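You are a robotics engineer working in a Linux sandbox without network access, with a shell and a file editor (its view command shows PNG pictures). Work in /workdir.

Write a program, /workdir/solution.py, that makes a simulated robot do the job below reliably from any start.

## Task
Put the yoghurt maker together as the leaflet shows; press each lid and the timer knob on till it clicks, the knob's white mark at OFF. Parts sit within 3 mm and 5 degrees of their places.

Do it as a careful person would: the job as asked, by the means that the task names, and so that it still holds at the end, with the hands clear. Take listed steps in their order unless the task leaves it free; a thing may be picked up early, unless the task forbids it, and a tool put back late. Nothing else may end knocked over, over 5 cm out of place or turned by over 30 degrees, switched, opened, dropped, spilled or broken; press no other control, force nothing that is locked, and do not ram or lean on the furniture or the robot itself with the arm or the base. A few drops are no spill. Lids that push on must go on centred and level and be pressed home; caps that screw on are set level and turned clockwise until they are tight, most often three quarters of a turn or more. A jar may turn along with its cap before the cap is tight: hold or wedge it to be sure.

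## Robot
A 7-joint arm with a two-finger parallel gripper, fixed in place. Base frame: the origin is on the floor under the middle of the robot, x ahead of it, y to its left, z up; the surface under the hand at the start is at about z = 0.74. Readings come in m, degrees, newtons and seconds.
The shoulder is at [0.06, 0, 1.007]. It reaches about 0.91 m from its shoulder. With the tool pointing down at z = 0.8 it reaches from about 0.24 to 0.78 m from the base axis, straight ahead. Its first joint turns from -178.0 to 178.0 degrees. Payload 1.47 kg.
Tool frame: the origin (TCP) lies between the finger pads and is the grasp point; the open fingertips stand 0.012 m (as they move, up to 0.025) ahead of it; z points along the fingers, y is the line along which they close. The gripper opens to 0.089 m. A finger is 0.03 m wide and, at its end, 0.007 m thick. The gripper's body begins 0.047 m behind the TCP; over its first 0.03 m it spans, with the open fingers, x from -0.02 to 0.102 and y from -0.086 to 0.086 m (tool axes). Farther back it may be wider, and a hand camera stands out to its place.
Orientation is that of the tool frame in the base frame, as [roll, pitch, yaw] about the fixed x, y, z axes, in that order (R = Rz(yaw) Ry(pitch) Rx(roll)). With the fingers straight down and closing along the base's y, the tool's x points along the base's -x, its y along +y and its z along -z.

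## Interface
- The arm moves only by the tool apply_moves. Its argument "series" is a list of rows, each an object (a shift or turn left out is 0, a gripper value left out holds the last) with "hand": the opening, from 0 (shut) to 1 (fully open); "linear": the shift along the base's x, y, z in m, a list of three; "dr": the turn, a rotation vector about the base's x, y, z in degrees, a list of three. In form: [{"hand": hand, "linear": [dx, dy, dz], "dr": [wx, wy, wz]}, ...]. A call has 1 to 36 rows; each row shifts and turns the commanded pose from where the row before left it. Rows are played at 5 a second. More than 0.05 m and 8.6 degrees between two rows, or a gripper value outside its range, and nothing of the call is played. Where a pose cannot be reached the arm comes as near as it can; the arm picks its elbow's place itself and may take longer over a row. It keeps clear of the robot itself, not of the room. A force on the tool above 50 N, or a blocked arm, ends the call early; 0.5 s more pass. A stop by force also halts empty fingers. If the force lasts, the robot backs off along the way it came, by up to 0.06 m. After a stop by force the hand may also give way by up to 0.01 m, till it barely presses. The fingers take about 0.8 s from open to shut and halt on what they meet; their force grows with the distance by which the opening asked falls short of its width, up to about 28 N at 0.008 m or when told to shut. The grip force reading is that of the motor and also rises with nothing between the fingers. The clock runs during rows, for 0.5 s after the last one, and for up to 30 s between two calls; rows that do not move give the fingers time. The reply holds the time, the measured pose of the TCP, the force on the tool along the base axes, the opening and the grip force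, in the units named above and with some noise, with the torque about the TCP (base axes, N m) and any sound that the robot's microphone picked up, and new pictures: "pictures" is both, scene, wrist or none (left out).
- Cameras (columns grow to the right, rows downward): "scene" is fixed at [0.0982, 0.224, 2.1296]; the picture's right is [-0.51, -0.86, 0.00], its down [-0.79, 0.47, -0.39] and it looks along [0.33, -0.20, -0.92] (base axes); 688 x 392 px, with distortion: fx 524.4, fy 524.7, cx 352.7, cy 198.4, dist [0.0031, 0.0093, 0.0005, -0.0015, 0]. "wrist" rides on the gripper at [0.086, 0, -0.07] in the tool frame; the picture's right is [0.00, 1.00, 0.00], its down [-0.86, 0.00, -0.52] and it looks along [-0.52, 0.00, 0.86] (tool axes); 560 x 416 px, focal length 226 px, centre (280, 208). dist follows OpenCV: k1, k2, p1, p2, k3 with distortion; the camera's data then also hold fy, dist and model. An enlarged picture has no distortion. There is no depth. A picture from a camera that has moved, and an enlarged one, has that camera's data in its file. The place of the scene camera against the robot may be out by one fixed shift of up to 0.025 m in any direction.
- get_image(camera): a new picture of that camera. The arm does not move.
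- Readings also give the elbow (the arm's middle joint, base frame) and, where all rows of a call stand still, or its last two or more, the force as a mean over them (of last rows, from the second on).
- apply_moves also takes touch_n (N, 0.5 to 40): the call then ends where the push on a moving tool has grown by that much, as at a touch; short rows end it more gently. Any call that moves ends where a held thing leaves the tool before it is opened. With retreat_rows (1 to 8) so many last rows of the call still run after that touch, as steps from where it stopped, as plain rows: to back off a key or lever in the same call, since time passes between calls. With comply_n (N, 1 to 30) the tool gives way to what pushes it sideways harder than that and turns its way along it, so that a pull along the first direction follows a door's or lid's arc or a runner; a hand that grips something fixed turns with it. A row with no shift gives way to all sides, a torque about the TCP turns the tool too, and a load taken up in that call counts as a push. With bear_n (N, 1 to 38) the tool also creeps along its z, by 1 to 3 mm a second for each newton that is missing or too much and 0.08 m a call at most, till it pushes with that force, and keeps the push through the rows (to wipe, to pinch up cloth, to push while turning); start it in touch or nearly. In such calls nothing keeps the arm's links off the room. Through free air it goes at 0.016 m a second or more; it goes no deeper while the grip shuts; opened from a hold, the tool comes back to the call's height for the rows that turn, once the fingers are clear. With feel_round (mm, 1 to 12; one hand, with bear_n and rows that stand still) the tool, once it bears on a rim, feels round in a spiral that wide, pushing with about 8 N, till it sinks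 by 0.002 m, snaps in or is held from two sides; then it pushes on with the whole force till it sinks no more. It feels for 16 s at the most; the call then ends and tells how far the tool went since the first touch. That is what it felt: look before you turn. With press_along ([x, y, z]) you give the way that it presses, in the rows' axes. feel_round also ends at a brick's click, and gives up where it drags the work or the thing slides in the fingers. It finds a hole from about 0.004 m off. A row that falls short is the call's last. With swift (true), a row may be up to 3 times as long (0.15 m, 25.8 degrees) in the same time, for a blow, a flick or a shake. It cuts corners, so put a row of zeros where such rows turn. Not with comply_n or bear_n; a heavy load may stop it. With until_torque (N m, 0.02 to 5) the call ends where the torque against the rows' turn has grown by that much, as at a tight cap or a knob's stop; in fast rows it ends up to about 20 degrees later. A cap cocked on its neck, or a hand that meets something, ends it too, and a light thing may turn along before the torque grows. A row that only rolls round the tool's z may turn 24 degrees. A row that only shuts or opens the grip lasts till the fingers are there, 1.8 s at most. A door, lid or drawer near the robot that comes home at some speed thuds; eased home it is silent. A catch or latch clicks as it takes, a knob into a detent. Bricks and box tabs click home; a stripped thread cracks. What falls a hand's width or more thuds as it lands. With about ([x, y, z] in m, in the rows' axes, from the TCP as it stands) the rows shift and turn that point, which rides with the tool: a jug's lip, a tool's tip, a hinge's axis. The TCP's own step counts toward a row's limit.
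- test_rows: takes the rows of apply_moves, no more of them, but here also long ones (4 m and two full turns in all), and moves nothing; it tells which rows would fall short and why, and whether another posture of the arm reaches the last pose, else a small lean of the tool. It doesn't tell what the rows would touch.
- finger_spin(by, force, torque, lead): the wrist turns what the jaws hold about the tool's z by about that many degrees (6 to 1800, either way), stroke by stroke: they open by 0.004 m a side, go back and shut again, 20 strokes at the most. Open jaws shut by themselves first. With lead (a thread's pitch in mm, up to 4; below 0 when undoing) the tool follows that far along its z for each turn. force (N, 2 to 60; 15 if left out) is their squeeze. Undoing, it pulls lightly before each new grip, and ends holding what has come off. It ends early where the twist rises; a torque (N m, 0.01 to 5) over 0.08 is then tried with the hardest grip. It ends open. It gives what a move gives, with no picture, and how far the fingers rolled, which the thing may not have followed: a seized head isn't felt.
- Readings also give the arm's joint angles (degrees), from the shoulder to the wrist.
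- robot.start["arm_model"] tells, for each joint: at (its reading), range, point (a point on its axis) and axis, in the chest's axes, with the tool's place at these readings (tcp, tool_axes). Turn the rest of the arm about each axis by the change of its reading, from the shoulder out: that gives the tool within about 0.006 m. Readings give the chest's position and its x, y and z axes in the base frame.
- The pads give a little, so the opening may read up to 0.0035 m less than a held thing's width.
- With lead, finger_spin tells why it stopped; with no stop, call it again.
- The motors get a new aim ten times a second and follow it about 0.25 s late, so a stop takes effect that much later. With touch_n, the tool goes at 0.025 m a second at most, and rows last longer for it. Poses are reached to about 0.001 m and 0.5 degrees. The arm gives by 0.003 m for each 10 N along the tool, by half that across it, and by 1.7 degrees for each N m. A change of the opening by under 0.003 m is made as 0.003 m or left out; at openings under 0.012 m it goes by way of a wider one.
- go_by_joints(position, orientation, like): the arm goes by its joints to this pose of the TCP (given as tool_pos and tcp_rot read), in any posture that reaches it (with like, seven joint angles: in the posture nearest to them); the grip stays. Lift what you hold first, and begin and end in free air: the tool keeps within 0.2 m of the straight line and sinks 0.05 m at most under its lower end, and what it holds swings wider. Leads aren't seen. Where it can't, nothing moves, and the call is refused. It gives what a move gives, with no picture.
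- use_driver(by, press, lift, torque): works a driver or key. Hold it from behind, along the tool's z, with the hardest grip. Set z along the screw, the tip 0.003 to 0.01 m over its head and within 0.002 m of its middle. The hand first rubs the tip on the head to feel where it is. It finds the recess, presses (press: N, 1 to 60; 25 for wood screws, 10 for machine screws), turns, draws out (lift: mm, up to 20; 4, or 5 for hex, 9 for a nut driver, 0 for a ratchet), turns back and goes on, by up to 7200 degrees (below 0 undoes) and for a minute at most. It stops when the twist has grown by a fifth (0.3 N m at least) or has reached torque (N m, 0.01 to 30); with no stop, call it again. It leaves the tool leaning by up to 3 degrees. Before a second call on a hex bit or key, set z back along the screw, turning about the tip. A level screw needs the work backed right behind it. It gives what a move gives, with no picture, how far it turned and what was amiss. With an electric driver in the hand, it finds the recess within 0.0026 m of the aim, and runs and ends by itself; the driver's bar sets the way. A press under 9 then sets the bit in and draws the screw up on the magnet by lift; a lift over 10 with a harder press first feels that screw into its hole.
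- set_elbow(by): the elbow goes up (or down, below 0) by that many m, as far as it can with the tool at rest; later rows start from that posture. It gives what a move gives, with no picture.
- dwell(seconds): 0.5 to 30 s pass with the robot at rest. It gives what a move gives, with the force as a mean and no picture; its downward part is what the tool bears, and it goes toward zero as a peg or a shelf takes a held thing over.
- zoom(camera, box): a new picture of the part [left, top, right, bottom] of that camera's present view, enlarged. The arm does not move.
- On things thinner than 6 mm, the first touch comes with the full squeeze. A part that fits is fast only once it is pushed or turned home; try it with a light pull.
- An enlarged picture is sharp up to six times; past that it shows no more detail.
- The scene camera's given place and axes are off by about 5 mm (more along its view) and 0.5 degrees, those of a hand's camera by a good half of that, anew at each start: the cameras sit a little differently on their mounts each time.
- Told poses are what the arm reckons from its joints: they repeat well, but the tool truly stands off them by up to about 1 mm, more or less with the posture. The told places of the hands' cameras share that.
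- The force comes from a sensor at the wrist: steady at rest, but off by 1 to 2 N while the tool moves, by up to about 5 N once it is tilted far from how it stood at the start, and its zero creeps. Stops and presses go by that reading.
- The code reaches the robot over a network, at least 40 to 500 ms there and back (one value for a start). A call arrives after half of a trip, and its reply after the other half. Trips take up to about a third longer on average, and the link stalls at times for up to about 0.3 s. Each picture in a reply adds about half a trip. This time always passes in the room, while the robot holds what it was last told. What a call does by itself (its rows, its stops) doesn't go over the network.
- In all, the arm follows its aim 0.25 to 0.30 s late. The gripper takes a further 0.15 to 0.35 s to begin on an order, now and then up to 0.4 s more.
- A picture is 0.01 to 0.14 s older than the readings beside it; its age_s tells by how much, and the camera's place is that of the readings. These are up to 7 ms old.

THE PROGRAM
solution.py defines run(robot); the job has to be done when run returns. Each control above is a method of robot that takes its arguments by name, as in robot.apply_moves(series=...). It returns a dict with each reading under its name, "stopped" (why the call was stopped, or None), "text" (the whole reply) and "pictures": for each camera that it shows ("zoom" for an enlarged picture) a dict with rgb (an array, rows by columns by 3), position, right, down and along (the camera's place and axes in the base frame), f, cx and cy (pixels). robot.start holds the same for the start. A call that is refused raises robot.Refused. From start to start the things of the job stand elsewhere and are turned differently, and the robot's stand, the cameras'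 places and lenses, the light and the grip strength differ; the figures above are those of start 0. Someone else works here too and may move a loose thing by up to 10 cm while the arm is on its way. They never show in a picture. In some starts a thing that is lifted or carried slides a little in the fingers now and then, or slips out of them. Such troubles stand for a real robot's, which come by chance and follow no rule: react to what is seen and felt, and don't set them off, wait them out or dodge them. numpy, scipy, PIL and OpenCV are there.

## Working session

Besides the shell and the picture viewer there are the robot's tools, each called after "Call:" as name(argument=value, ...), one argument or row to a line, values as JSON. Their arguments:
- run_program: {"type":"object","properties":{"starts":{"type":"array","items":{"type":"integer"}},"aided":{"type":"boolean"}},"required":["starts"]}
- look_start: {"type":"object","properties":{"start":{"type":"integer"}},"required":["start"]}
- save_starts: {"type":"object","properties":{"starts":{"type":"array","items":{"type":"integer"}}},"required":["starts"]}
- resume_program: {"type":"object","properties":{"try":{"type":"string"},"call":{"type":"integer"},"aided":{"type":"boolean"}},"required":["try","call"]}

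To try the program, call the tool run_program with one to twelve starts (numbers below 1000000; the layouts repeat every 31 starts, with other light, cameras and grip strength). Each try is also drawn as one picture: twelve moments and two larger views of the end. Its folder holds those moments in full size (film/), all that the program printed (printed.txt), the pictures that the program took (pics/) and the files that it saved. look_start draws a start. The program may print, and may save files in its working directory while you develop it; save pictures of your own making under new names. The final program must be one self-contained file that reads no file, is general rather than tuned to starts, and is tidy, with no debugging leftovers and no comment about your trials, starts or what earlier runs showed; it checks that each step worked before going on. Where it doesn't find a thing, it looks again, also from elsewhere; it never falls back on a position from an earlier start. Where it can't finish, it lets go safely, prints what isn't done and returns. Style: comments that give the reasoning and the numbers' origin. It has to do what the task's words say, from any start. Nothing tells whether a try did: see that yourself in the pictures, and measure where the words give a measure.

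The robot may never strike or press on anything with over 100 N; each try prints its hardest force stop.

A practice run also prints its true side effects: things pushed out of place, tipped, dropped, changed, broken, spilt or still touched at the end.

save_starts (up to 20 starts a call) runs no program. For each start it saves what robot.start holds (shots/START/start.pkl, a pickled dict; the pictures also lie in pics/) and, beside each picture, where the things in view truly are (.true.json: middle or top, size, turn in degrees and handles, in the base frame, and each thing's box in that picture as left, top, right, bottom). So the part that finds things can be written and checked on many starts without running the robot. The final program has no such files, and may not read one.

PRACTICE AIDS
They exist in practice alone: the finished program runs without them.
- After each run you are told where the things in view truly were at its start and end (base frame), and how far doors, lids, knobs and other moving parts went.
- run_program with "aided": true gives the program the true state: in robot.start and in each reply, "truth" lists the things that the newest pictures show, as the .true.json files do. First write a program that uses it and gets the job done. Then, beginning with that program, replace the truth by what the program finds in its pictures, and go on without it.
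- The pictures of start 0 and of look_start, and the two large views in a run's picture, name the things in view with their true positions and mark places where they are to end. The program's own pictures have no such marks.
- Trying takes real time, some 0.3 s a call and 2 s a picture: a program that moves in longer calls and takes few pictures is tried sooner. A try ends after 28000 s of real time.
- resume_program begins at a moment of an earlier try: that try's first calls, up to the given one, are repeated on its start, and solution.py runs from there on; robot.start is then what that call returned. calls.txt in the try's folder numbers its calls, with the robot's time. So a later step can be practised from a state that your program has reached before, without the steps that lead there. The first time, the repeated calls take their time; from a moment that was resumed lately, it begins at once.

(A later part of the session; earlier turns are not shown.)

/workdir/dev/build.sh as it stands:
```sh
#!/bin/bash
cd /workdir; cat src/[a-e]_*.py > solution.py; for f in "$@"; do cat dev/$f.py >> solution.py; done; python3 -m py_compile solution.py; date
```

```bash
cd /workdir && cat src/c_arm.py src/d_plan.py
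```

```text
# ------------------------------------------------------------------ the arm

MAX_TWIST = 160.0       # the last joint ends at 175 degrees


def twist_of(pose):
    """The hand's turn away from "camera outward", where the last joint reads 0."""
    return wrap(yaw_of(pose) - bearing(pose[:3, 3]))


class Arm:
    """The robot's controls, with absolute poses and the latest readings."""

    def __init__(self, robot):
        self.robot = robot
        self.opening = FULL_GAP
        self.clicks = 0         # how many snaps and clicks have been heard
        self._note(robot.start)
        # The reach, from the arm's own model: the shoulder, the two links at
        # full stretch, and the wrist's place behind and beside the TCP.
        model = robot.start["arm_model"]
        shoulder, elbow, wrist = np.array(model["point"])[[1, 3, 5]]
        self.shoulder = shoulder + robot.start["chest position"]
        self.stretch = np.linalg.norm(elbow - shoulder) + np.linalg.norm(wrist - elbow)
        lever = np.array(model["tool_axes"]) @ (np.array(model["tcp"]) - wrist)
        self.wrist_behind, self.wrist_beside = lever[2], np.hypot(lever[0], lever[1])

    def _note(self, reply):
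        axes = Rotation.from_euler("xyz", reply["tcp_rot"], degrees=True).as_matrix()
        self.pose = make_pose(reply["tool_pos"], axes)
        self.gap = reply["finger_gap"]
        self.force = np.array(reply["wrist_force"])
        self.joints = reply["joint angles"]
        self.stopped = reply["stopped"]
        self.clicks += any(sound in str(reply.get("heard")) for sound in ("snap", "click"))

    def _call(self, control, **arguments):
        try:
            return getattr(self.robot, control)(**arguments)
        except self.robot.Refused as why:
            raise Trouble(f"{control} was refused: {why}") from why

    def wrist(self, pose):
        behind = pose[:3, 3] - self.wrist_behind * pose[:3, 2]
        across = (behind - self.shoulder) * [1, 1, 0]
        across -= (across @ pose[:3, 2]) * pose[:3, 2]
        return behind - self.wrist_beside * across / np.linalg.norm(across)

    def spare_reach(self, pose):
        """How far the arm is from its full stretch, where it stalls."""
        return self.stretch - np.linalg.norm(self.wrist(pose) - self.shoulder)

    def spare_fold(self, pose):
        """The same toward the shoulder: a tilted hand folds the elbow and the wrist to their ends sooner."""
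        tilt = np.degrees(np.arcsin(pose[2, 0]))
        return np.linalg.norm(self.wrist(pose)[:2] - SHOULDER) - 0.17 - 2 * MM * max(tilt, 0)

    def is_wound_up(self):
        """Near full stretch or a straight wrist, the arm's two rolling joints drift toward their ends."""
        return max(abs(self.joints[2]), abs(self.joints[4])) > 65

    def within_reach(self, pose, spare=15 * MM):
        """The pose, drawn in toward the shoulder as far as need be."""
        while self.spare_reach(pose) < spare:
            pose = shifted(pose, (self.shoulder - pose[:3, 3]) * [0.003, 0.003, 0])
        return pose

    def play(self, steps, **stops):
        """Plays (shift, turn) rows; tells whether they all ran."""
        rows = [{"hand": float(np.clip(self.opening / FULL_GAP, 0, 1)),
                 "linear": [float(v) for v in shift], "dr": [float(v) for v in swing]}
                for shift, swing in steps]
        for first in range(0, len(rows), 36):
            self._note(self._call("apply_moves", series=rows[first:first + 36], **stops))
            if "left the tool" in str(self.stopped):
                raise Trouble("the part slipped out of the fingers")
            if self.stopped:
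                return False
        return True

    def rest(self, rows=2, **stops):
        return self.play([(np.zeros(3), np.zeros(3))] * rows, **stops)

    def grip(self, opening):
        self.opening = opening
        self.rest(1)

    def shift(self, shift, step=0.02, **stops):
        count = int(np.linalg.norm(shift) / step) + 1
        return self.play([(np.asarray(shift) / count, np.zeros(3))] * count, **stops)

    def follow(self, poses):
        return self.play([((b - a)[:3, 3], turn_between(b, a)) for a, b in zip(poses, poses[1:])])

    def go(self, goal, step=0.04):
        """A straight move; the hand turns the way round that its last joint allows."""
        start = self.pose
        sweep = (bearing(goal[:3, 3]) + twist_of(goal)) - (bearing(start[:3, 3]) + twist_of(start))
        if abs(wrap(sweep)) < 15:
            sweep = wrap(sweep)
        way = goal[:3, 3] - start[:3, 3]
        tip_over = turn_between(turn(-UP * sweep) @ goal[:3, :3], start)
        count = int(max(np.linalg.norm(way) / step, np.hypot(sweep, np.linalg.norm(tip_over)) / 7)) + 1
        # Half steps at both ends ease what is carried into and out of the move.
        shares = np.array([0.5] + [1.0] * (count - 1) + [0.5]) / count if count > 1 else np.ones(1)
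        spare = min(self.spare_reach(start), self.spare_reach(goal), 15 * MM) - MM
        poses = [self.within_reach(make_pose(start[:3, 3] + way * s,
                                             turn(UP * sweep * s) @ turn(tip_over * s) @ start[:3, :3]), spare)
                 for s in np.append(0, shares.cumsum())]
        if not self.follow(poses) or np.linalg.norm(self.pose[:3, 3] - goal[:3, 3]) > 5 * MM:
            raise Trouble(f"a move ended early ({self.stopped or 'out of reach'})")

    def nudge(self, now, goal):
        """The small move from a pose that the camera's data give, which are the finer ones."""
        way, swing = goal[:3, 3] - now[:3, 3], turn_between(goal, now)
        count = int(max(np.linalg.norm(way) / 0.01, np.linalg.norm(swing) / 4)) + 1
        self.play([(way / count, swing / count)] * count)

    def rise(self, height, step=0.03):
        """Up to that height of the TCP, coming inward if the reach requires it."""
        way = height - self.pose[2, 3]
        if way > 2 * MM:
            spare = min(self.spare_reach(self.pose), 5 * MM) - MM
            self.follow([self.within_reach(shifted(self.pose, UP * z), spare)
                         for z in np.linspace(0, way, int(way / step) + 2)])

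    def unfold(self, goal):
        """Goes there by the joints, into the plain elbow-up posture."""
        angles = Rotation.from_matrix(goal[:3, :3]).as_euler("xyz", degrees=True)
        like = [bearing(goal[:3, 3]), 15, 0, 105, 0, 60 - np.degrees(np.arcsin(goal[2, 0])), -twist_of(goal)]
        self._note(self._call("go_by_joints", position=goal[:3, 3].tolist(), orientation=angles.tolist(),
                              like=[float(v) for v in like]))

    def photo(self):
        return self._call("get_image", camera="wrist")["pictures"]["wrist"]

    def zoom(self, box):
        return self._call("zoom", camera="wrist", box=[int(round(v)) for v in box])["pictures"]["zoom"]


# ------------------------------------------------------------------ planning grips

OPEN_TO_TAKE = 14 * MM      # how much wider than a part the fingers come down round it
OPEN_TO_LEAVE = 8 * MM      # and leave it; there is little room between the jars
CARRY_HEIGHT = 125 * MM     # of a carried part's foot: over the base and the jars in it
LEAFLET_LEAN = 30.0         # it leans back by about 35 degrees
# Beyond these tilts the camera, or the wrist, is lower than a part on the table.
# They span just over a quarter turn, so a fallen part is stood up in one or two moves.
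LEAST_TILT, MOST_TILT = -30, 64


@cache
def hand_points(gap):
    return np.concatenate([box_points(box, 8 * MM) for box in finger_boxes(gap)]
                          + [box_points(box, 16 * MM) for box in BODY_BOXES])


class Room:
    """All that stands on the table, as rings (x, y, inner, outer, top) and the leaflet's wedge."""

    def __init__(self, arm, table, base, leaflet, parts):
        self.arm, self.table, self.leaflet = arm, table, leaflet
        rings = [(*base[:2, 3], 99 * MM, 110 * MM, table + 66 * MM), (*base[:2, 3], -1, 110 * MM, table + BOWL_FLOOR)]
        # The timer's box is 74 mm wide and ends 31 mm past the spindle.
        rings += [(*carry(base, [x * MM, y * MM, 0])[:2], -1, 20 * MM, table + DIAL_HEIGHT - 3 * MM)
                  for x in (112, 129, 146) for y in (-17, 0, 17)]
        for kind, pose in parts:
            for points in np.split(hull_of(kind, pose), len(kind.solid)):
                middle = points[:, :2].mean(0)
                rings.append((*middle, -1, np.linalg.norm(points[:, :2] - middle, axis=1).max(), points[:, 2].max()))
        self.rings = np.array(rings)
        # For the fingertips, or the foot of what they carry.
        self.safe_height = max(self.table + CARRY_HEIGHT, self.rings[:, 4].max() + 18 * MM)

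    def clearance(self, points):
        """The distance of each point from the nearest obstacle."""
        x, y, inner, outer, top = self.rings.T
        distance = np.hypot(points[:, :1] - x, points[:, 1:2] - y)
        beside, over = np.maximum(distance - outer, inner - distance), points[:, 2:] - top
        least = np.where((beside > 0) & (over > 0), np.hypot(beside, over), np.maximum(beside, over)).min(1)
        if self.leaflet is not None:
            middle, half = self.leaflet.mean(0), (self.leaflet[1] - self.leaflet[0]) / 2
            along = half / np.linalg.norm(half)
            back = np.array([along[1], -along[0]])
            back *= np.sign(back @ (middle - SHOULDER))
            lean = np.radians(LEAFLET_LEAN)
            ahead = (points[:, 2] - self.table) * np.sin(lean) - (points[:, :2] - middle) @ back * np.cos(lean)
            aside = np.abs((points[:, :2] - middle) @ along) - np.linalg.norm(half)
            least = np.minimum(least, np.maximum(ahead, aside))
        return least

    def hand_clearance(self, hand, gap):
        """Of the hand, the wrist and the forearm; the last two are taken as 110 mm thick."""
        wrist = self.arm.wrist(hand)
        forearm = wrist + np.linspace(0, 0.5, 12)[:, None] * (self.arm.shoulder - wrist)
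        return min(self.clearance(carry(hand, hand_points(gap))).min(),
                   self.clearance(forearm).min() - 55 * MM, wrist[2] - self.table - 55 * MM)

    def merit(self, hand, gap, foot, least=2 * MM):
        """How good the hand's pose is at a part whose foot is at that height; 25 at best.

        All obstacles reach down to the table and the hand comes straight from
        above, so only its lowest pose needs room. The unit is a mm of room: more
        than 15 gain nothing, and twist and tilt cost a little.
        """
        twist, tilt = abs(twist_of(hand)), 180 - lean_of(hand)
        spare = min([self.arm.spare_fold(hand)]
                    + [self.arm.spare_reach(shifted(hand, UP * lift)) for lift in (0, self.safe_height - foot)])
        if twist > MAX_TWIST - tilt / 2 or spare < 6 * MM:
            return -np.inf
        room_left = self.hand_clearance(hand, gap)
        if room_left < least:
            return -np.inf
        return (min(room_left, 15 * MM) + min(spare, 20 * MM) / 2) / MM - tilt / 6 - twist * (1 + tilt / 8) / 60


def grip_pose(kind, part, twist, tilt):
    """The tool's pose that holds an upright part in the usual grip.

    A tilted finger reaches down with one corner of its 30 mm wide end, so then
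    that corner is brought to the part's middle instead of the finger's.
    """
    axes = hand_axes(bearing(part[:3, 3]) + twist, tilt)
    corner = 12 * MM * min(1, tilt / 25)
    height = kind.tips + (15 * MM - corner) * np.sin(np.radians(tilt))
    return make_pose(part[:3, 3] + UP * height - axes @ [-corner, 0, fingertip(kind.width)], axes)


def plan_fitting(kind, part, goal, room, steepest):
    """The best grip that suits both ends of a move: (hand at the part, the part's spin at the goal) or None."""
    def merit(pose, twist, tilt, gap):
        return room.merit(grip_pose(kind, pose, twist, tilt), kind.width + gap, pose[2, 3])

    swing = (yaw_of(goal) - bearing(goal[:3, 3])) - (yaw_of(part) - bearing(part[:3, 3]))
    best, found = -np.inf, None
    for tilt in range(0, steepest + 1, 5):
        arrive = cache(lambda twist: merit(goal, twist, tilt, OPEN_TO_LEAVE))
        for twist in range(-160, 161, 5):
            leave = merit(part, twist, tilt, OPEN_TO_TAKE)
            for spin in np.arange(0, 360, kind.period) if leave > -np.inf else ():
                total = leave + arrive(round(wrap(twist + swing + spin)))
                if total > best:
                    best, found = total, (grip_pose(kind, part, twist, tilt), upright(np.zeros(3), spin))
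        if best > 50 - (tilt + 5) / 3:      # no steeper grip can do better
            break
    return found


def put_down_tilt(axis, slack=0):
    """How a part is best put down, from its axis in the tool's frame: (quarter turns off upright, hand's tilt)."""
    standing = 90 if abs(axis[1]) > 0.7 else np.degrees(np.arctan2(axis[0], -axis[2]))
    for quarters in (0, 1, -1, 2):
        tilt = wrap(standing + 90 * quarters)
        if LEAST_TILT - slack <= tilt <= MOST_TILT + slack:
            break
    return abs(quarters), np.clip(tilt, LEAST_TILT, MOST_TILT)


def pinches(kind, part):
    """Each way to pinch a part: closing direction, width, and the contact as points 1 mm apart (part's frame)."""
    axis = part[:3, 2]
    level = np.cross(axis, UP) if abs(axis[2]) < 0.99 else part[:3, 0]
    band = UP * np.arange(*kind.band)[:, None] * MM
    ways = [(turn(axis * roll) @ level / np.linalg.norm(level), kind.width, band) for roll in range(0, 360, 10)]
    if kind.rolls:      # one that has rolled against something may only be free at its ends
        radius = kind.width / 2 - 5 * MM
        rim = circle(int(2 * np.pi * radius / MM)) * radius + kind.middle
        ways += [(axis * sign, kind.height, rim) for sign in (1, -1)]
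    return [way for way in ways if abs(way[0][2]) < 0.35]   # else one finger would lie over the other


def plan_lifting(kind, part, room, rng, failures):
    """A grip on a part in any attitude that lets it be put down as near upright as can be: (hand, width) or None.

    After failures, chance lets other grips win than the one that was tried.
    """
    # Where the part's middle may lie on the pads, which are 30 mm wide and as long.
    lattice = np.stack(np.meshgrid(np.arange(-33, 34, 3), 0, np.arange(-24, 28, 2)), -1).reshape(-1, 3) * MM
    stem = np.concatenate([circle(16) * kind.width / 2 + UP * z for z in (0, kind.height)])
    foot, inward = hull_of(kind, part)[:, 2].min(), -turn(UP * bearing(part[:3, 3]))[:, 0]
    # A fallen part may leave no choice; the hand's boxes are generous, and it stops at a touch.
    least = 2 * MM if lean_of(part) < 1 and not failures else -min(failures, 4) * MM
    options = []
    for side, width, contact in pinches(kind, part):
        ahead = np.cross(UP, side) / np.hypot(*side[:2])
        tip, points = fingertip(width), hand_points(width)
        for tilt in range(LEAST_TILT + 2, MOST_TILT + 1, 4):
            axes = np.column_stack([ahead, side, np.cross(ahead, side)]) @ turn([0, tilt, 0])
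            held = axes.T @ part[:3, :3]
            quarters, end_tilt = put_down_tilt(held[:, 2])
            places = lattice + UP * tip - held @ contact.mean(0)    # of its origin in the tool's frame
            touch = places[:, None] + contact @ held.T - UP * tip
            overlap = ((np.abs(touch[..., 0]) < 13 * MM) & (np.abs(touch[..., 2] + 15 * MM) < 13 * MM)).sum(1)
            body = stem @ held.T
            fits = (overlap >= 4) & (places[:, 2] + body[:, 2].min() > tip - 48 * MM)   # clear of the palm
            for up in (axes[2], hand_axes(0, end_tilt)[2]):     # at both ends the part is lower than the hand
                fits &= (points @ up).min() - places @ up - (body @ up).min() > 2 * MM
            if not kind.rolls:      # and the hand keeps above the rack's disc and the dome's glass
                fits &= (points @ held[:, 2]).min() - places @ held[:, 2] > (kind.solid[-2][1] + 3) * MM
            firmness = np.where(fits, np.minimum(overlap, 16), -np.inf) - 0.2 * np.linalg.norm(
                lattice + UP * 10 * MM, axis=1) / MM
            # The firmest hold; higher and sideways ones for more room, a shallow one for more reach.
            pulls = (0 * UP, UP, 4 * UP, 2 * inward, ahead, -ahead, 3 * ahead, -3 * ahead)
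            for k in {np.argmax(firmness - places @ (pull @ axes) / MM) for pull in pulls}:
                if fits[k]:
                    worth = firmness[k] - 50 * quarters - 20 * abs(side[2]) + 2 * failures * rng.normal()
                    options.append((worth, make_pose(part[:3, 3] - axes @ places[k], axes), width))
    best, found = -np.inf, None
    for worth, hand, width in sorted(options, key=lambda option: -option[0]):
        if worth + 25 < best:
            break
        total = worth + room.merit(hand, width + OPEN_TO_TAKE, foot, least)
        if total > best and room.hand_clearance(hand, width) > least:   # the fingers reach deeper as they shut
            best, found = total, (hand, width)
    return found


def plan_putting(kind, held, width, room, margin, rng):
    """The held part's pose on a bare stretch of the table, or None. `margin`: see TopView."""
    quarters, tilt = put_down_tilt(held[:3, 2], slack=12)   # from so little off level it rocks to rest
    cells, margin = GRID[::7, ::7].reshape(-1, 2), margin[::7, ::7].ravel()
    spots = np.column_stack([cells, np.full(len(cells), room.table)])
    space, distance = room.clearance(spots) - kind.radius, np.linalg.norm(cells - SHOULDER, axis=1)
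    usable = (space > 10 * MM) & (margin > kind.radius + 40 * MM) & (distance > 0.3) & (distance < 0.7)
    # Room for the next grip, far from the edge in case it rolls, and in reach of an upright hand.
    worth = (np.minimum(space, 0.08) / 3 + np.minimum(margin, 0.25) / 8 - (distance - 0.6).clip(0) / 4) / MM
    worth += rng.normal(size=len(spots))
    best, found = -np.inf, None
    for k in sorted(np.flatnonzero(usable), key=lambda k: -worth[k]):
        for twist in (0, -45, 45, -90, 90) if worth[k] + 25 > best else ():
            axes = hand_axes(bearing(spots[k]) + twist, tilt) @ held[:3, :3]
            goal = make_pose(spots[k] - axes @ kind.middle, axes)
            goal = shifted(goal, UP * (room.table - hull_of(kind, goal)[:, 2].min()))
            total = worth[k] + room.merit(goal @ np.linalg.inv(held), width + OPEN_TO_TAKE, room.table)
            if quarters and total > best:   # to stand it up, the hand must come along it at an extreme tilt
                hands = [make_pose(spots[k] + UP * 25 * MM, hand_axes(heading(axes[:, 2] * sign), extreme))
                         for sign, extreme in ((1, LEAST_TILT), (-1, MOST_TILT))]
                total += max([-20] + [room.merit(hand, FULL_GAP, room.table, 10 * MM) for hand in hands]) - 25
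            if total > best:
                best, found = total, goal
    return found
```

```bash
cd /workdir && sed -n 1,280p src/e_job.py
```

```text
# ------------------------------------------------------------------ the job

# The base as the survey finds it, then the task's figures for a hand camera's mount.
CALIBRATION_SPREAD = [10 * MM, 10 * MM, 5 * MM, 3] + [3 * MM] * 3 + [0.4] * 3
# Where the survey looks from: (x, y, height over the table, twist, tilt).
SURVEYS = ([(0.47, -0.32, 0.38, 0, 22), (0.50, 0.0, 0.38, 0, 22), (0.47, 0.32, 0.38, 0, 22)],
           [(0.50, -0.42, 0.33, -70, 10), (0.40, -0.15, 0.36, 0, 12), (0.62, 0.0, 0.33, 0, 20),
            (0.40, 0.15, 0.36, 0, 12), (0.50, 0.42, 0.33, 70, 10)])
# Per part, in mm over its seat: where it pauses for the last look (clear of what
# it could catch on), and how far short of the seat a touch still means "in".
ENTRY = {RACK: (25, 8), JAR: (32, 10), LID: (18, 4), DOME: (20, 4), KNOB: (20, 4)}
# Lids and jars have no room for a steep hand; the knob goes on beside the dome.
STEEPEST = {RACK: 60, JAR: 20, LID: 20, DOME: 60, KNOB: 40}
PRESS_LIMIT = 46.0      # push fits take up to 45 N; the robot stops at 50
MOST_ROUNDS = 20        # moves and retries for one part; turning one over takes three


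class Job:
    def __init__(self, robot):
        self.arm = Arm(robot)
        self.lens = robot.start["pictures"]["wrist"]
        self.rng = np.random.default_rng(0)
        self.mount = np.zeros(6)
        self.table = TABLE_GUESS
        self.table_colour = None
        self.base = None
        self.base_lost = True
        self.leaflet = None
        self.top_view = None
        self.loose = []         # (kind, pose) of what is not in place, the next to be handled first
        self.fitted = []        # (kind, pose in the base's frame) of what is in place
        self.holding = None     # the kind of part in the fingers,
        self.width = None       # its width between them,
        self.held = None        # its pose in the tool's frame,
        self.seen_held = None   # and that pose as the last free fit gave it
        self.failures = 0       # since the last part went in
        self.undone = []

    def count(self, kind):
        return sum(other is kind for other, _ in self.fitted)

    def parts(self, without=None):
        return ([(kind, pose) for kind, pose in self.loose if pose is not without]
                + [(kind, self.base @ pose) for kind, pose in self.fitted])

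    def room(self, without=None):
        return Room(self.arm, self.table, self.base, self.leaflet, self.parts(without))

    def safe_height(self):
        return self.room().safe_height

    def place_of(self, kind):
        """Where the next part of this kind belongs, in the base's frame; far holes come first."""
        if kind is RACK:
            return upright(UP * BOWL_FLOOR)
        if kind is DOME:
            return upright(UP * DOME_LEDGE)
        if kind is KNOB:
            return upright([SPINDLE[0], 0, KNOB_SEAT], OFF_BEARING)
        hole = hole_middles(self.fitted[0][1])[(2, 3, 1, 4, 0)[self.count(kind)]]
        return upright(hole + UP * LID_SEAT * (kind is LID))

    # -------------------------------------------------------------- taking pictures

    def wide_view(self):
        return Picture(self.arm.photo(), self.mount, self.arm.gap, self.table_colour)

    def close_view(self, point, radius):
        """An enlarged picture round a point; the camera is sharp up to six times."""
        size, focal = np.array(self.lens["rgb"].shape[1::-1]), self.lens["f"]
        seen = CAMERA_AXES @ (carry(np.linalg.inv(self.arm.pose), point) - CAMERA_PLACE - self.mount[:3])
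        half = size / 2 * np.clip(focal * radius / seen[2] / (size[1] / 2), 1 / 6, 1)
        middle = np.clip([self.lens["cx"], self.lens["cy"]] + focal * seen[:2] / seen[2], half, size - half)
        data = self.arm.zoom(np.concatenate([middle - half, middle + half]))
        return Picture(data, self.mount, self.arm.gap, self.table_colour)

    def view_of(self, kind, pose, margin):
        """A picture filled by what is fitted of a part; pixels under 0.2 mm gain nothing."""
        size = np.linalg.norm(skin(kind)[0] - kind.middle, axis=1).max()
        return self.close_view(carry(pose, kind.middle), max(1.25 * size + margin, 42 * MM))

    def views_round(self, point, radius):
        """Three enlarged pictures of a point: from its one side, from beyond it, from its other side."""
        outward, room, pictures = turn(UP * bearing(point))[:, 0], self.room(), []
        self.arm.opening = FULL_GAP
        for roll, least in ((-25, 15), (0, -5), (25, 15)):
            for tilt in range(least, 61, 5):
                pose = aimed_at(point, turn(outward * roll) @ hand_axes(bearing(point), tilt), 0.3)
                pose[2, 3] = max(pose[2, 3], room.safe_height + 50 * MM)
                near = self.arm.within_reach(pose)
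                if apart(near, pose) < 20 * MM and room.hand_clearance(near, FULL_GAP) > 20 * MM:
                    break
            self.travel(near)
            pictures.append(self.close_view(point, radius))
        return pictures

    # -------------------------------------------------------------- finding things

    def calibrate(self, base, pictures):
        """Finds the camera's mount, the base and the table's height in one fit.

        Turning the hand shows the mount's sideways error, tilting it the error
        along the fingers, and the survey's wide steps its roll.
        """
        rim, views = carry(base, [0.025, 0, RIM_EDGE]), list(pictures)
        for twist, tilt in ((125, -5), (55, 22), (-55, -5), (-125, 5)):
            self.arm.go(self.arm.within_reach(aimed_at(rim, hand_axes(bearing(rim) + twist, tilt), 0.27)))
            views += [self.close_view(rim, 0.15), self.close_view(carry(base, SPINDLE), 0.05)]
        base, mount, support, words = fit_base(views, base, self.mount, CALIBRATION_SPREAD)
        note("calibrate", base[:3, 3] / MM, yaw_of(base), mount[:3] / MM, mount[3:], support, words)
        if support > 0.5 and words >= 8:
            self.base, self.mount, self.table, self.base_lost = base, mount, base[2, 3], False
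        for picture in pictures:
            picture.remount(self.mount)

    def survey(self, kind):
        """Looks for all loose parts, and for the base if need be.

        Each second failure changes where it looks from and which part comes
        first, and makes it take fainter signs of the kind that is wanted.
        """
        attempt = self.failures // 2
        poses = [make_pose([x, y, self.table + height], hand_axes(bearing(np.array([x, y])) + twist, tilt))
                 for x, y, height, twist, tilt in SURVEYS[attempt % len(SURVEYS)]]
        if self.arm.pose[1, 3] > 0:
            poses.reverse()
        self.arm.rise(self.table + 0.34)
        self.arm.unfold(poses[0])
        self.arm.opening = FULL_GAP
        pictures = []
        for pose in poses:
            self.arm.go(pose)
            pictures.append(self.wide_view())
        if self.base is None:
            self.table_colour = np.median([p.table_colour for p in pictures], axis=0)
        if self.base_lost:
            base = TopView(pictures, self.table).find_base(self.base)
            if base is not None:
                self.calibrate(base, pictures)
            if self.base is None:
                raise Trouble("the base was not found")
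            self.base_lost = False
        self.top_view = TopView(pictures, self.table)
        self.leaflet = self.top_view.find_leaflet(self.base)
        self.loose = []
        for other in KINDS:
            parts = self.top_view.find(other, other.count - self.count(other), self.base,
                                       0.15 if attempt and other is kind else 0.3)
            parts.sort(key=lambda pose: np.linalg.norm(pose[:2, 3] - SHOULDER))
            self.loose += [(other, parts[(k + attempt) % len(parts)]) for k in range(len(parts))]
        note("survey", [k.name for k, _ in self.loose])
        # What has fallen on or into the base doesn't show in the view from above, and is in the way.
        if sum(other is kind for other, _ in self.parts()) < kind.count or attempt % 2:
            stray = self.look_round(kind, carry(self.base, [0.02, 0, 0.06]), 0.16)
            if stray is not None:
                self.loose.insert(0, (kind, stray))

    def look_round(self, kind, point, reach, part=None):
        """Seeks a part in any attitude near a point. All others of its kind are masked."""
        pictures = self.views_round(point, reach + kind.radius * (kind is not DOME))
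        for other, pose in self.parts(part):
            for picture in pictures if other is kind else ():
                picture.hide(kind, pose)
        low, high = point - reach, point + reach
        low[2], high[2] = self.table + 5 * MM, np.clip(high[2] - self.table, 0.12, 0.18) + self.table
        pose = find_fallen(pictures, kind, low, high, self.table)
        audit_part(kind, pose)
        return pose

    def locate(self, kind, guess, reach, least=0.55):
        """The exact pose of a part that rests on the table near the guess, and the picture of it."""
        picture = self.view_of(kind, guess, reach)
        turns = kind is RACK or 45 < lean_of(guess) < 135
        pose, support = fit_outline([picture], kind, guess, [reach, reach, 0, 0, 0, 5 * turns], reach=reach)
        note("locate", kind.name, (pose - guess)[:3, 3] / MM, support)
        keep(picture, kind, guess, pose)
        if support < least:
            raise Trouble(f"the {kind.name} is not where it was seen")
        if kind is KNOB and lean_of(pose) < 45:
            pose = read_mark(picture, pose)
            if pose is None:
                raise Trouble("the knob's mark can't be read")
        return pose, picture

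    def examine(self, kind, part):
        """Brings a loose part's pose up to date: at a glance if it is as expected, else from all round."""
        middle = carry(part, kind.middle)
        if on_table(kind, part, self.table):
            above = upright([middle[0], middle[1], self.safe_height()])
            for tilt in range(0, 61, 5):
                hover = grip_pose(kind, above, 0, tilt)
                if self.arm.spare_reach(hover) > 12 * MM:
                    break
            self.arm.opening = FULL_GAP
            self.travel(self.arm.within_reach(hover))
            with suppress(Trouble):
                pose, picture = self.locate(kind, part, 15 * MM, least=0.8)
                if right_way(picture, kind, pose) >= 0:
                    part[:] = pose
                    return
        pose = self.look_round(kind, middle, 50 * MM, part)
        if pose is None:
            raise Trouble(f"the {kind.name} is not where it was seen")
        part[:] = self.locate(kind, pose, 4 * MM)[0] if kind is KNOB and self.stands(kind, pose) else pose

    def stands(self, kind, part):
        return lean_of(part) < 45 and on_table(kind, part, self.table)

    def fit_held(self, picture):
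        """Between flat pads a part can only slide along them and swing about the line between them."""
        spread = [2 * MM, 0.3 * MM, 3 * MM, 0, 5, 3 * (self.holding is RACK)]
        pose, support = fit_outline([picture], self.holding, picture.tool @ self.seen_held,
                                    spread, picture.tool[:3, :3])
        keep(picture, self.holding, picture.tool @ self.seen_held, pose)
        return np.linalg.inv(picture.tool) @ pose, support

    def check_hold(self):
        """Follows the held part if it has moved in the fingers; returns the tool's pose."""
        kind = self.holding
        if self.arm.gap < self.width - 5 * MM:
            raise Trouble(f"the {kind.name} has left the fingers")
        picture = self.view_of(kind, self.arm.pose @ self.held, 8 * MM)
        seen, support = self.fit_held(picture)
        change = seen @ np.linalg.inv(self.seen_held)
        shift = np.linalg.norm(carry(seen, UP * kind.tips) - carry(self.seen_held, UP * kind.tips))
        note("hold", kind.name, shift / MM, turn_between(seen, self.seen_held), support, self.arm.gap / MM)
        # Less than this is the fit's own scatter.
        if support > 0.8 and (shift > MM or np.linalg.norm(turn_between(change, np.eye(3))) > 3):
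            note("MOVED IN HAND", (seen - self.seen_held)[:3, 3] / MM)
            self.held, self.seen_held = change @ self.held, seen
        if kind is KNOB and self.held[2, 2] < -0.7:     # sliding across the pads rolls it
            marked = read_mark(picture, picture.tool @ self.held)
            if marked is not None:
                note("mark", turn_between(np.linalg.inv(picture.tool) @ marked, self.held))
                self.held = np.linalg.inv(picture.tool) @ marked
        audit(kind, picture.tool, self.held)
        return picture.tool

    def sight_base(self):
        """Measures the base, and the rack in it, from where the hand is; returns the tool's pose.

        The arm's reckoning differs by a millimetre between postures, and the rack
        has as much play, so this is done just before each part goes in.
        """
        picture = self.close_view(carry(self.base, [0.015, 0, RIM_EDGE]), 0.135)
        if self.holding in (RACK, LID):
            picture.hide(self.holding, picture.tool @ self.held)
        for kind, pose in self.fitted:
            if kind is LID:
                picture.hide(kind, self.base @ pose)
        if self.holding is RACK and len(outline(picture, None, self.base)[0]) < 30:
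            return picture.tool
        base, support = fit_outline([picture], None, self.base, [4 * MM, 4 * MM, 1 * MM, 0, 0, 0])
        note("base", (base - self.base)[:3, 3] / MM, support)
        keep(picture, None, self.base, base)
        if support < 0.5:
            self.base_lost = True
            raise Trouble("the base is not where it was seen")
        self.base = base
        if self.holding in (JAR, LID):
            guess = base @ self.fitted[0][1]
            rack, support = fit_outline([picture], RACK, guess, [2 * MM, 2 * MM, 0.5 * MM, 0, 0, 2], reach=3 * MM)
            note("rack", (rack - guess)[:3, 3] / MM, wrap(yaw_of(rack) - yaw_of(guess)), support)
            if support < 0.5:
                raise Trouble("the rack is not where it was set")
            self.fitted[0] = RACK, np.linalg.inv(base) @ rack
        return picture.tool

    def sight_dial(self):
        """The same for the knob, from the words printed round the spindle."""
        picture = self.close_view(carry(self.base, SPINDLE), 0.05)
        picture.hide(KNOB, picture.tool @ self.held)
        base, _, _, words = fit_base([picture], self.base, self.mount,
                                     [4 * MM, 4 * MM, 0.3 * MM, 1] + [0] * 6, 6 * MM)
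        note("dial", (carry(base, SPINDLE) - carry(self.base, SPINDLE)) / MM, yaw_of(base) - yaw_of(self.base), words)
        if words < 2:
            self.base_lost = True
            raise Trouble("the dial is not where it was seen")
        self.base = base
        return picture.tool
```

```bash
cd /workdir && sed -n 281,560p src/e_job.py; cat dev/debug.py; cat dev/x_fall.py; cat dev/sum.sh
```

```text
    # -------------------------------------------------------------- handling

    def travel(self, goal):
        """To a pose above the parts. Far out, the hand moves only radially, to miss the leaflet.

        A straight move that changes the tilt by much would wind the wrist up, so
        that goes by the joints; the tool may then sink by 50 mm and starts higher.
        """
        def pulled_in(pose, lift=0.0):
            way = np.append(pose[:2, 3] - SHOULDER, 0)
            pose = shifted(pose, way * min(0, 0.62 / np.linalg.norm(way) - 1) + UP * lift)
            return self.arm.within_reach(pose)

        start = self.arm.pose
        if self.arm.is_wound_up() or abs(goal[2, 0] - start[2, 0]) > 0.6:
            self.arm.shift((pulled_in(start, 60 * MM) - start)[:3, 3], 0.03)
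            self.arm.unfold(pulled_in(goal, 60 * MM))
        elif apart(start, goal) > 0.1:
            for far in (start, goal):
                if apart(far, pulled_in(far)) > 0.08:
                    self.arm.go(pulled_in(far))
        self.arm.go(goal)

    def lower(self, distance, step=5 * MM, force=5, way=UP):
        """Down till a touch; tells whether the way was free. The force's noise is 1 to 2 N."""
        return self.arm.shift(-way * distance, step, touch_n=force)

    def take(self, kind, part, hand, width):
        """Picks a part up. One that stands is measured again on the way down, in case it has been moved."""
        grip, heights = np.linalg.inv(part) @ hand, hull_of(kind, part)[:, 2]
        lift = self.safe_height() - heights.min()
        over = heights.max() + 12 * MM - carry(hand, hand_points(width))[:, 2].min()
        way = (UP - hand[2, 1] * hand[:3, 1]) / (1 - hand[2, 1] ** 2)     # upward along the pads
        stands, pose = self.stands(kind, part), part
        self.arm.opening = width + OPEN_TO_TAKE
        self.travel(shifted(hand, way * over + UP * (lift - over)))
        if not self.lower(lift - over):
            raise Trouble("the hand met something on its way down")
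        if stands:
            pose, picture = self.locate(kind, pose, 8 * MM)
            self.arm.nudge(picture.tool, shifted(pose @ grip, UP * over))
        if not self.lower(over, way=way):
            if self.arm.pose[2, 3] > hand[2, 3] + 4 * MM:
                raise Trouble(f"the fingers met something at the {kind.name}")
            self.arm.shift(UP * 2 * MM)
        self.arm.grip(width - 10 * MM)          # the full force comes at 8 mm
        if not -4 * MM < self.arm.gap - width < 2 * MM:
            raise Trouble(f"the fingers did not close on the {kind.name}")
        if stands:      # with the table's height known, this look is more exact than any in the air
            pose, picture = self.locate(kind, pose, 4 * MM)
            grip = np.linalg.inv(pose) @ picture.tool
        self.holding, self.width = kind, width
        self.held = self.seen_held = np.linalg.inv(grip)
        if stands:
            self.seen_held = self.fit_held(picture)[0]
        note("held", (self.held - np.linalg.inv(hand) @ part)[:3, 3] / MM, self.arm.gap / MM)
        self.loose = [(other, p) for other, p in self.loose if p is not part]
        if not self.arm.shift(UP * lift, 0.02):
            raise Trouble(f"lifting the {kind.name} failed ({self.arm.stopped})")
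        self.check_hold()

    def hand_for(self, goal, height=0.0):
        return shifted(goal @ np.linalg.inv(self.held), UP * height)

    def land(self, goal):
        """Lowers the held part till it touches; returns how far above the goal that was.

        The last stretch is slow, because a hard landing springs the arm outward.
        """
        def height():
            return (self.arm.pose @ self.held - goal)[2, 3]

        if height() < 4 * MM or self.lower(height() - 3 * MM, 2 * MM, 4):
            self.lower(8 * MM, 0.7 * MM, 3)
        return height()

    def let_go(self):
        self.holding = None
        self.arm.grip(self.width + OPEN_TO_LEAVE)

    def set_down(self):
        """Puts the held part on a bare stretch of the table, upright if the grip allows."""
        kind, lift = self.holding, self.safe_height() - self.table
        goal = plan_putting(kind, self.held, self.width, self.room(), self.top_view.margin, self.rng)
        if goal is None:
            raise Trouble(f"there is no place to put the {kind.name} down")
        note("PUT", kind.name, goal[:2, 3], lean_of(goal), 180 - lean_of(self.hand_for(goal)), twist_of(self.hand_for(goal)))
        self.travel(self.hand_for(goal, lift))
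        self.arm.nudge(self.check_hold(), self.hand_for(goal, lift))
        if not self.lower(lift - 25 * MM) or self.land(goal) > 10 * MM:
            raise Trouble(f"the {kind.name} met something before it reached the table")
        note("put", (self.arm.pose @ self.held - goal)[:3, 3] / MM, self.arm.force)
        self.let_go()
        self.loose.insert(0, (kind, settled(kind, goal, self.table)))
        self.arm.shift(UP * lift, 0.02)

    def set_in(self, spin):
        """Lowers the held part into its place, turned by `spin`, and lets go."""
        kind = self.holding
        entry, tolerance = np.array(ENTRY[kind]) * MM
        sight = self.sight_dial if kind is KNOB else self.sight_base

        def goal():
            return self.base @ self.place_of(kind) @ spin

        lift = self.safe_height() - goal()[2, 3]
        self.travel(self.hand_for(goal(), lift))
        tool = self.check_hold()
        self.arm.nudge(tool if kind is RACK else sight(), self.hand_for(goal(), lift))   # a rack hides the rim
        if not self.lower(lift - entry):
            raise Trouble(f"the {kind.name} met something on its way down")
        tool = self.check_hold()
        self.arm.nudge(tool if kind is DOME else sight(), self.hand_for(goal(), entry))  # so does a low dome
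        middle = self.arm.pose[:3, 3]
        # The fits have about 1 mm of play; if it catches on the edge, try round about.
        for offset in np.vstack([np.zeros(3), 1.3 * MM * circle(4), 2.6 * MM * circle(7)]):
            if offset.any():
                self.arm.shift(UP * 4 * MM)
                self.arm.shift((middle + offset - self.arm.pose[:3, 3]) * [1, 1, 0])
            short = self.land(goal())
            note("touch", offset / MM, (self.arm.pose @ self.held - goal())[:3, 3] / MM, self.arm.force)
            if short < tolerance:
                break
        else:
            raise Trouble(f"the {kind.name} won't go in")
        self.let_go()

    def press_home(self, kind, pose):
        """Presses till it clicks; with the shut fingertips, since a held part would slide in the fingers first."""
        top, yaw, room = carry(pose, UP * kind.height), yaw_of(self.arm.pose), self.room()
        for tilt in range(0, STEEPEST[kind] + 1, 5):
            axes = hand_axes(yaw, tilt)
            hand = make_pose(top - axes @ [-13 * MM * (tilt > 0), 0, fingertip(0)], axes)
            above = shifted(hand, UP * 15 * MM)
            if self.arm.spare_reach(above) > 6 * MM and room.hand_clearance(hand, 0) > 2 * MM:
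                break
        self.arm.rise(above[2, 3] + 3 * MM, 0.015)
        self.arm.grip(0.0)
        self.arm.go(above)
        clicks, pushed = self.arm.clicks, np.zeros(3)
        self.lower(20 * MM, 2 * MM)
        note("tips", tilt, (self.arm.pose - hand)[:3, 3] / MM)
        while self.arm.clicks == clicks and self.arm.force[2] < PRESS_LIMIT and pushed[2] > -0.04:
            # The arm bends outward under load and would drag the work along, so
            # each step also yields to the sideways force.
            step = self.arm.force * [0.3 * MM, 0.3 * MM, 0] - UP * 2 * MM
            if not self.arm.shift(step, 1.2 * MM):
                break
            pushed += step
        note("press", (self.arm.pose - hand)[:3, 3] / MM, self.arm.force, self.arm.clicks - clicks)
        self.arm.shift(-pushed, 4 * MM)
        return self.arm.clicks > clicks

    def free_hand(self):
        """Backs away upward, and puts whatever is still held on the table."""
        self.arm.rest()
        if self.holding and self.arm.gap > self.width - 5 * MM:
            foot = hull_of(self.holding, self.arm.pose @ self.held)[:, 2].min()
            self.arm.rise(self.arm.pose[2, 3] + self.safe_height() - foot, 0.02)
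            self.check_hold()
            self.set_down()
            return
        self.holding = None
        if self.arm.gap > self.arm.opening + 2 * MM:    # something else is between the fingers
            self.arm.grip(self.arm.gap + OPEN_TO_LEAVE)
        if self.base is not None:
            self.arm.rise(self.safe_height() + 30 * MM, 0.02)

    # -------------------------------------------------------------- the steps

    def move_aside(self, kind, part):
        """Takes an awkward or fallen part to where it is easier to take; tells whether it could be gripped."""
        plan = plan_lifting(kind, part, self.room(part), self.rng, self.failures)
        if plan:
            note("ASIDE", kind.name, part[:3, 3], lean_of(part), "tilt", 180 - lean_of(plan[0]), "twist", twist_of(plan[0]), plan[1])
            self.take(kind, part, *plan)
            self.set_down()
        return plan is not None

    def make_way(self, kind, part):
        """Moves a part that can't go straight into its place, or else one of its neighbours."""
        neighbours = sorted(((other, pose) for other, pose in self.loose if pose is not part),
                            key=lambda neighbour: apart(neighbour[1], part) - neighbour[0].radius)
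        if self.move_aside(kind, part):
            return
        for other, pose in neighbours[:3]:
            self.examine(other, pose)
            if self.move_aside(other, pose):
                return
        raise Trouble(f"the hand can't get at the {kind.name}")

    def advance(self, kind):
        """Fits the next loose part of this kind, or does one move that leads to that."""
        part = next((pose for other, pose in self.loose if other is kind), None)
        if part is None:
            raise Trouble(f"no {kind.name} was found")
        self.examine(kind, part)
        goal = self.base @ self.place_of(kind)
        miss = np.linalg.norm(carry(part, kind.middle) - carry(goal, kind.middle))
        if kind in (JAR, LID, DOME) and miss < 4 * MM and lean_of(part) < 10:
            note("ADOPTED")
            # It has slipped into its place by itself, and is round, so its turn doesn't matter.
            self.loose = [(other, pose) for other, pose in self.loose if pose is not part]
        else:
            plan = self.stands(kind, part) and plan_fitting(kind, part, goal, self.room(part), STEEPEST[kind])
            if not plan:
                self.make_way(kind, part)
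                return
            note("PLAN", kind.name, part[:2, 3], 180 - lean_of(plan[0]), twist_of(plan[0]))
            self.take(kind, part, plan[0], kind.width)
            self.set_in(plan[1])
        goal = self.base @ self.place_of(kind)
        if kind in (LID, KNOB) and not (self.press_home(kind, goal) or self.press_home(kind, goal)):
            self.undone.append(f"a {kind.name} is on but has not clicked")
        self.fitted.append((kind, self.place_of(kind)))
        self.failures = 0
        self.arm.rise(self.safe_height() + 30 * MM, 0.02)

    def fit_all(self, kind):
        """One step of the leaflet; tells whether it is done. After any trouble all is looked at anew."""
        fresh, rounds = False, 0
        while self.count(kind) < kind.count and rounds < MOST_ROUNDS:
            before = self.count(kind)
            try:
                if not fresh:
                    self.free_hand()
                    self.survey(kind)
                fresh = True
                self.advance(kind)
            except Trouble as why:
                print(f"Looking again: {why}.")
                fresh, self.failures = False, self.failures + 1
            rounds = 0 if self.count(kind) > before else rounds + 1
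        return self.count(kind) == kind.count

    def check_mark(self):
        """The last look. The knob is not turned afterwards, since that would set the timer."""
        goal = self.base @ self.place_of(KNOB)
        self.arm.grip(FULL_GAP)
        picture = self.view_of(KNOB, goal, 5 * MM)
        knob = read_mark(picture, fit_outline([picture], KNOB, goal, [2 * MM, 2 * MM, 0, 0, 0, 0], reach=3 * MM)[0])
        note("final mark", None if knob is None else wrap(yaw_of(knob) - yaw_of(goal)))
        if knob is None or abs(wrap(yaw_of(knob) - yaw_of(goal))) > 5:
            self.undone.append("the knob's mark is not seen at OFF")

    def withdraw(self):
        """Leaves the hand empty and well clear of everything."""
        for _ in range(3):
            with suppress(Trouble):
                self.free_hand()
        with suppress(Trouble):
            if self.holding:    # no place was found for it, so it goes down where it is
                self.lower(self.arm.pose[2, 3] - self.table)
                self.let_go()
            self.arm.rise(self.table + 0.3)


def run(robot):
    job = Job(robot)
    if all(job.fit_all(kind) for kind in KINDS):
        with suppress(Trouble):
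            job.check_mark()
    job.withdraw()
    job.undone += [f"{kind.count - job.count(kind)} x {kind.name} not in place"
                   for kind in KINDS if job.count(kind) < kind.count]
    print("Not done: " + "; ".join(job.undone) + "." if job.undone else "The yoghurt maker is put together.")

# ---- dev only
import pickle as _pk, time as _tm
np.set_printoptions(precision=2,suppress=True,linewidth=200)
_NAME={'rack':'rack','jar':'jar','lid':'lid','cover':'dome','knob':'knob','base':'base','leaflet':'leaflet'}
class Rec:
    def __init__(s,r):
        s.r=r; s.start=r.start; s.Refused=r.Refused; s.n=0; s.truth=r.start.get('truth'); s.f=open('rec.pkl','wb'); s.log=open('log.txt','w'); s._save('start',{},r.start)
    def _save(s,name,k,rep):
        rep=dict(rep)
        if rep.get('pictures'): rep['pictures']={c:dict(p,rgb=cv2.imencode('.png',p['rgb'])[1]) for c,p in rep['pictures'].items()}
        _pk.dump((name,k,rep),s.f); s.f.flush()
    def __getattr__(s,name):
        f=getattr(s.r,name)
        def g(**k):
            s.n+=1; rep=f(**k); s._save(name,k,rep)
            if rep.get('truth'): s.truth=rep['truth']
            a={x:y for x,y in k.items() if x!='series'}
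            if 'series' in k: a['n']=len(k['series']); a['d']=np.round(np.sum([r.get('linear',[0,0,0]) for r in k['series']],0)*1000,1).tolist(); a['h']=round(k['series'][-1].get('hand',-1)*88.8,1)
            extra=[l for l in rep['text'].split('\n') if not l.startswith(('t:','tool_pos','tcp_rot','wrist_force','moment','finger_gap','grip_force','joint','elbow','chest','truth'))]
            if name in('zoom','get_image'): s.log.write(f'{s.n} {name}\n')
            else: s.log.write(f"{s.n} {name[:5]} {a} t={rep.get('t')} p={rep.get('tool_pos')} F={rep.get('wrist_force')} gap={rep.get('finger_gap')} q={np.round(rep.get('joint angles',[0])).astype(int).tolist()} {' / '.join(extra)[:300]}\n")
            s.log.flush(); return rep
        return g
_R=[None]
def note(*a): print(f'[{_R[0].n}]',*[round(float(x),2) if isinstance(x,(float,np.floating)) else x for x in a],flush=True)
def keep(picture,kind,guess,pose):
    _pk.dump((picture.tool,picture.gap,kind.name if kind else None,guess,pose,_R[0].n),_R[1]); _R[1].flush()
def audit(kind,tool,held):
    T=[t for t in (_R[0].truth or []) if _NAME.get(t['name'].split()[-1])==kind.name]
    if not T: return
    mid=carry(tool@held,UP*kind.height/2); t=min(T,key=lambda t:np.linalg.norm(mid-t['centre']))
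    d=(np.array(t['centre'])-mid)*1000
    note('  truth' if np.linalg.norm(d)<2 and abs(t['tilt']-lean_of(tool@held))<2.5 else '  TRUTH OFF',d@tool[:3,:3],t['tilt'],round(lean_of(tool@held)))
def audit_part(kind,pose):
    T=[t for t in (_R[0].truth or []) if _NAME.get(t['name'].split()[-1])==kind.name]
    if pose is None or not T: note('FOUND',kind.name,None if pose is None else (carry(pose,kind.middle)*1000,round(lean_of(pose)))); return
    mid=carry(pose,UP*kind.height/2); t=min(T,key=lambda t:np.linalg.norm(mid-t['centre']))
    note('FOUND',kind.name,mid*1000,'lean',lean_of(pose),'err',(np.array(t['centre'])-mid)*1000,'true tilt',t['tilt'])
_run=run; _Job=Job; _J=[None]
class Job(_Job):
    def __init__(s,r): super().__init__(r); _J[0]=s
def run(robot):
    import sys
    sys.stdout=open('out.txt','w',buffering=1)
    robot=Rec(robot); _R[:]=[robot,open('keep.pkl','wb')]
    try: _run(robot)
    finally:
        j=_J[0]; _pk.dump((j.base,j.mount,j.table_colour),open('cal.pkl','wb')); sys.stdout.flush()
# ---- dev only: lets parts fall on purpose, to practise the recovery
_JobB=Job
class Job(_JobB):
    def __init__(s,r):
        super().__init__(r); s.xr=np.random.default_rng(int(abs(r.start['tool_pos'][0])*1e4)+int(abs(r.start['tool_pos'][1])*1e4)+SEED); s.dropped={}
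    def set_in(s,spin):
        k=s.holding; key=(k.name,s.count(k))
        if key in s.dropped or s.xr.random()>PDROP[k.name]: s.dropped[key]=1; return super().set_in(spin)
        s.dropped[key]=1; mode=s.xr.choice(MODES if k.rolls else ['here','way','near'])
        goal=s.base@s.place_of(k)@spin; end=s.hand_for(goal,s.safe_height()-goal[2,3]); way=(s.arm.pose-end)[:3,3]*[1,1,0]; n=0
        if mode=='way': s.travel(shifted(end,way*s.xr.uniform(0.15,0.7)))
        if mode=='near': s.travel(shifted(end,way/np.linalg.norm(way)*s.xr.choice([0.001,0.005,0.02,0.05])))
        if mode=='flip':
            spot=plan_putting(k,s.held,s.width,s.room(),s.top_view.margin,s.xr)[:3,3]
            s.travel(make_pose(spot+UP*0.16,hand_axes(bearing(spot),20)))
            s.arm.play([(np.zeros(3),turn(UP*bearing(spot))@[0,-5.5,0])]*10); n=int(s.xr.choice([4,8]))
            s.arm.play([(np.zeros(3),s.arm.pose[:3,2]*20)]*n); s.arm.shift(-UP*0.04)
        s.holding=None; s.arm.grip(FULL_GAP); s.arm.rest(2)
        if n: s.arm.shift(UP*0.06); s.arm.play([(np.zeros(3),-s.arm.pose[:3,2]*20)]*n)
        note('=== DROP',k.name,mode,s.arm.pose[:3,3]); raise Trouble('injected')
SEED=0; MODES=['here','way','near','flip','flip']; PDROP={'rack':.4,'jar':.35,'lid':.35,'dome':.4,'knob':.8}
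#!/bin/bash
# summary of a dev run
grep -E "DROP|Looking|ASIDE|PUT|FOUND|ADOPT|PLAN|Not done|together|final|Trace|Error|MOVED|OFF" runs/$1/out.txt | cut -c1-${2:-135} | sed 's/  */ /g'
```

```bash
cd /workdir && dev/build.sh debug
```

```text
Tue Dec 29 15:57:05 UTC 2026
```

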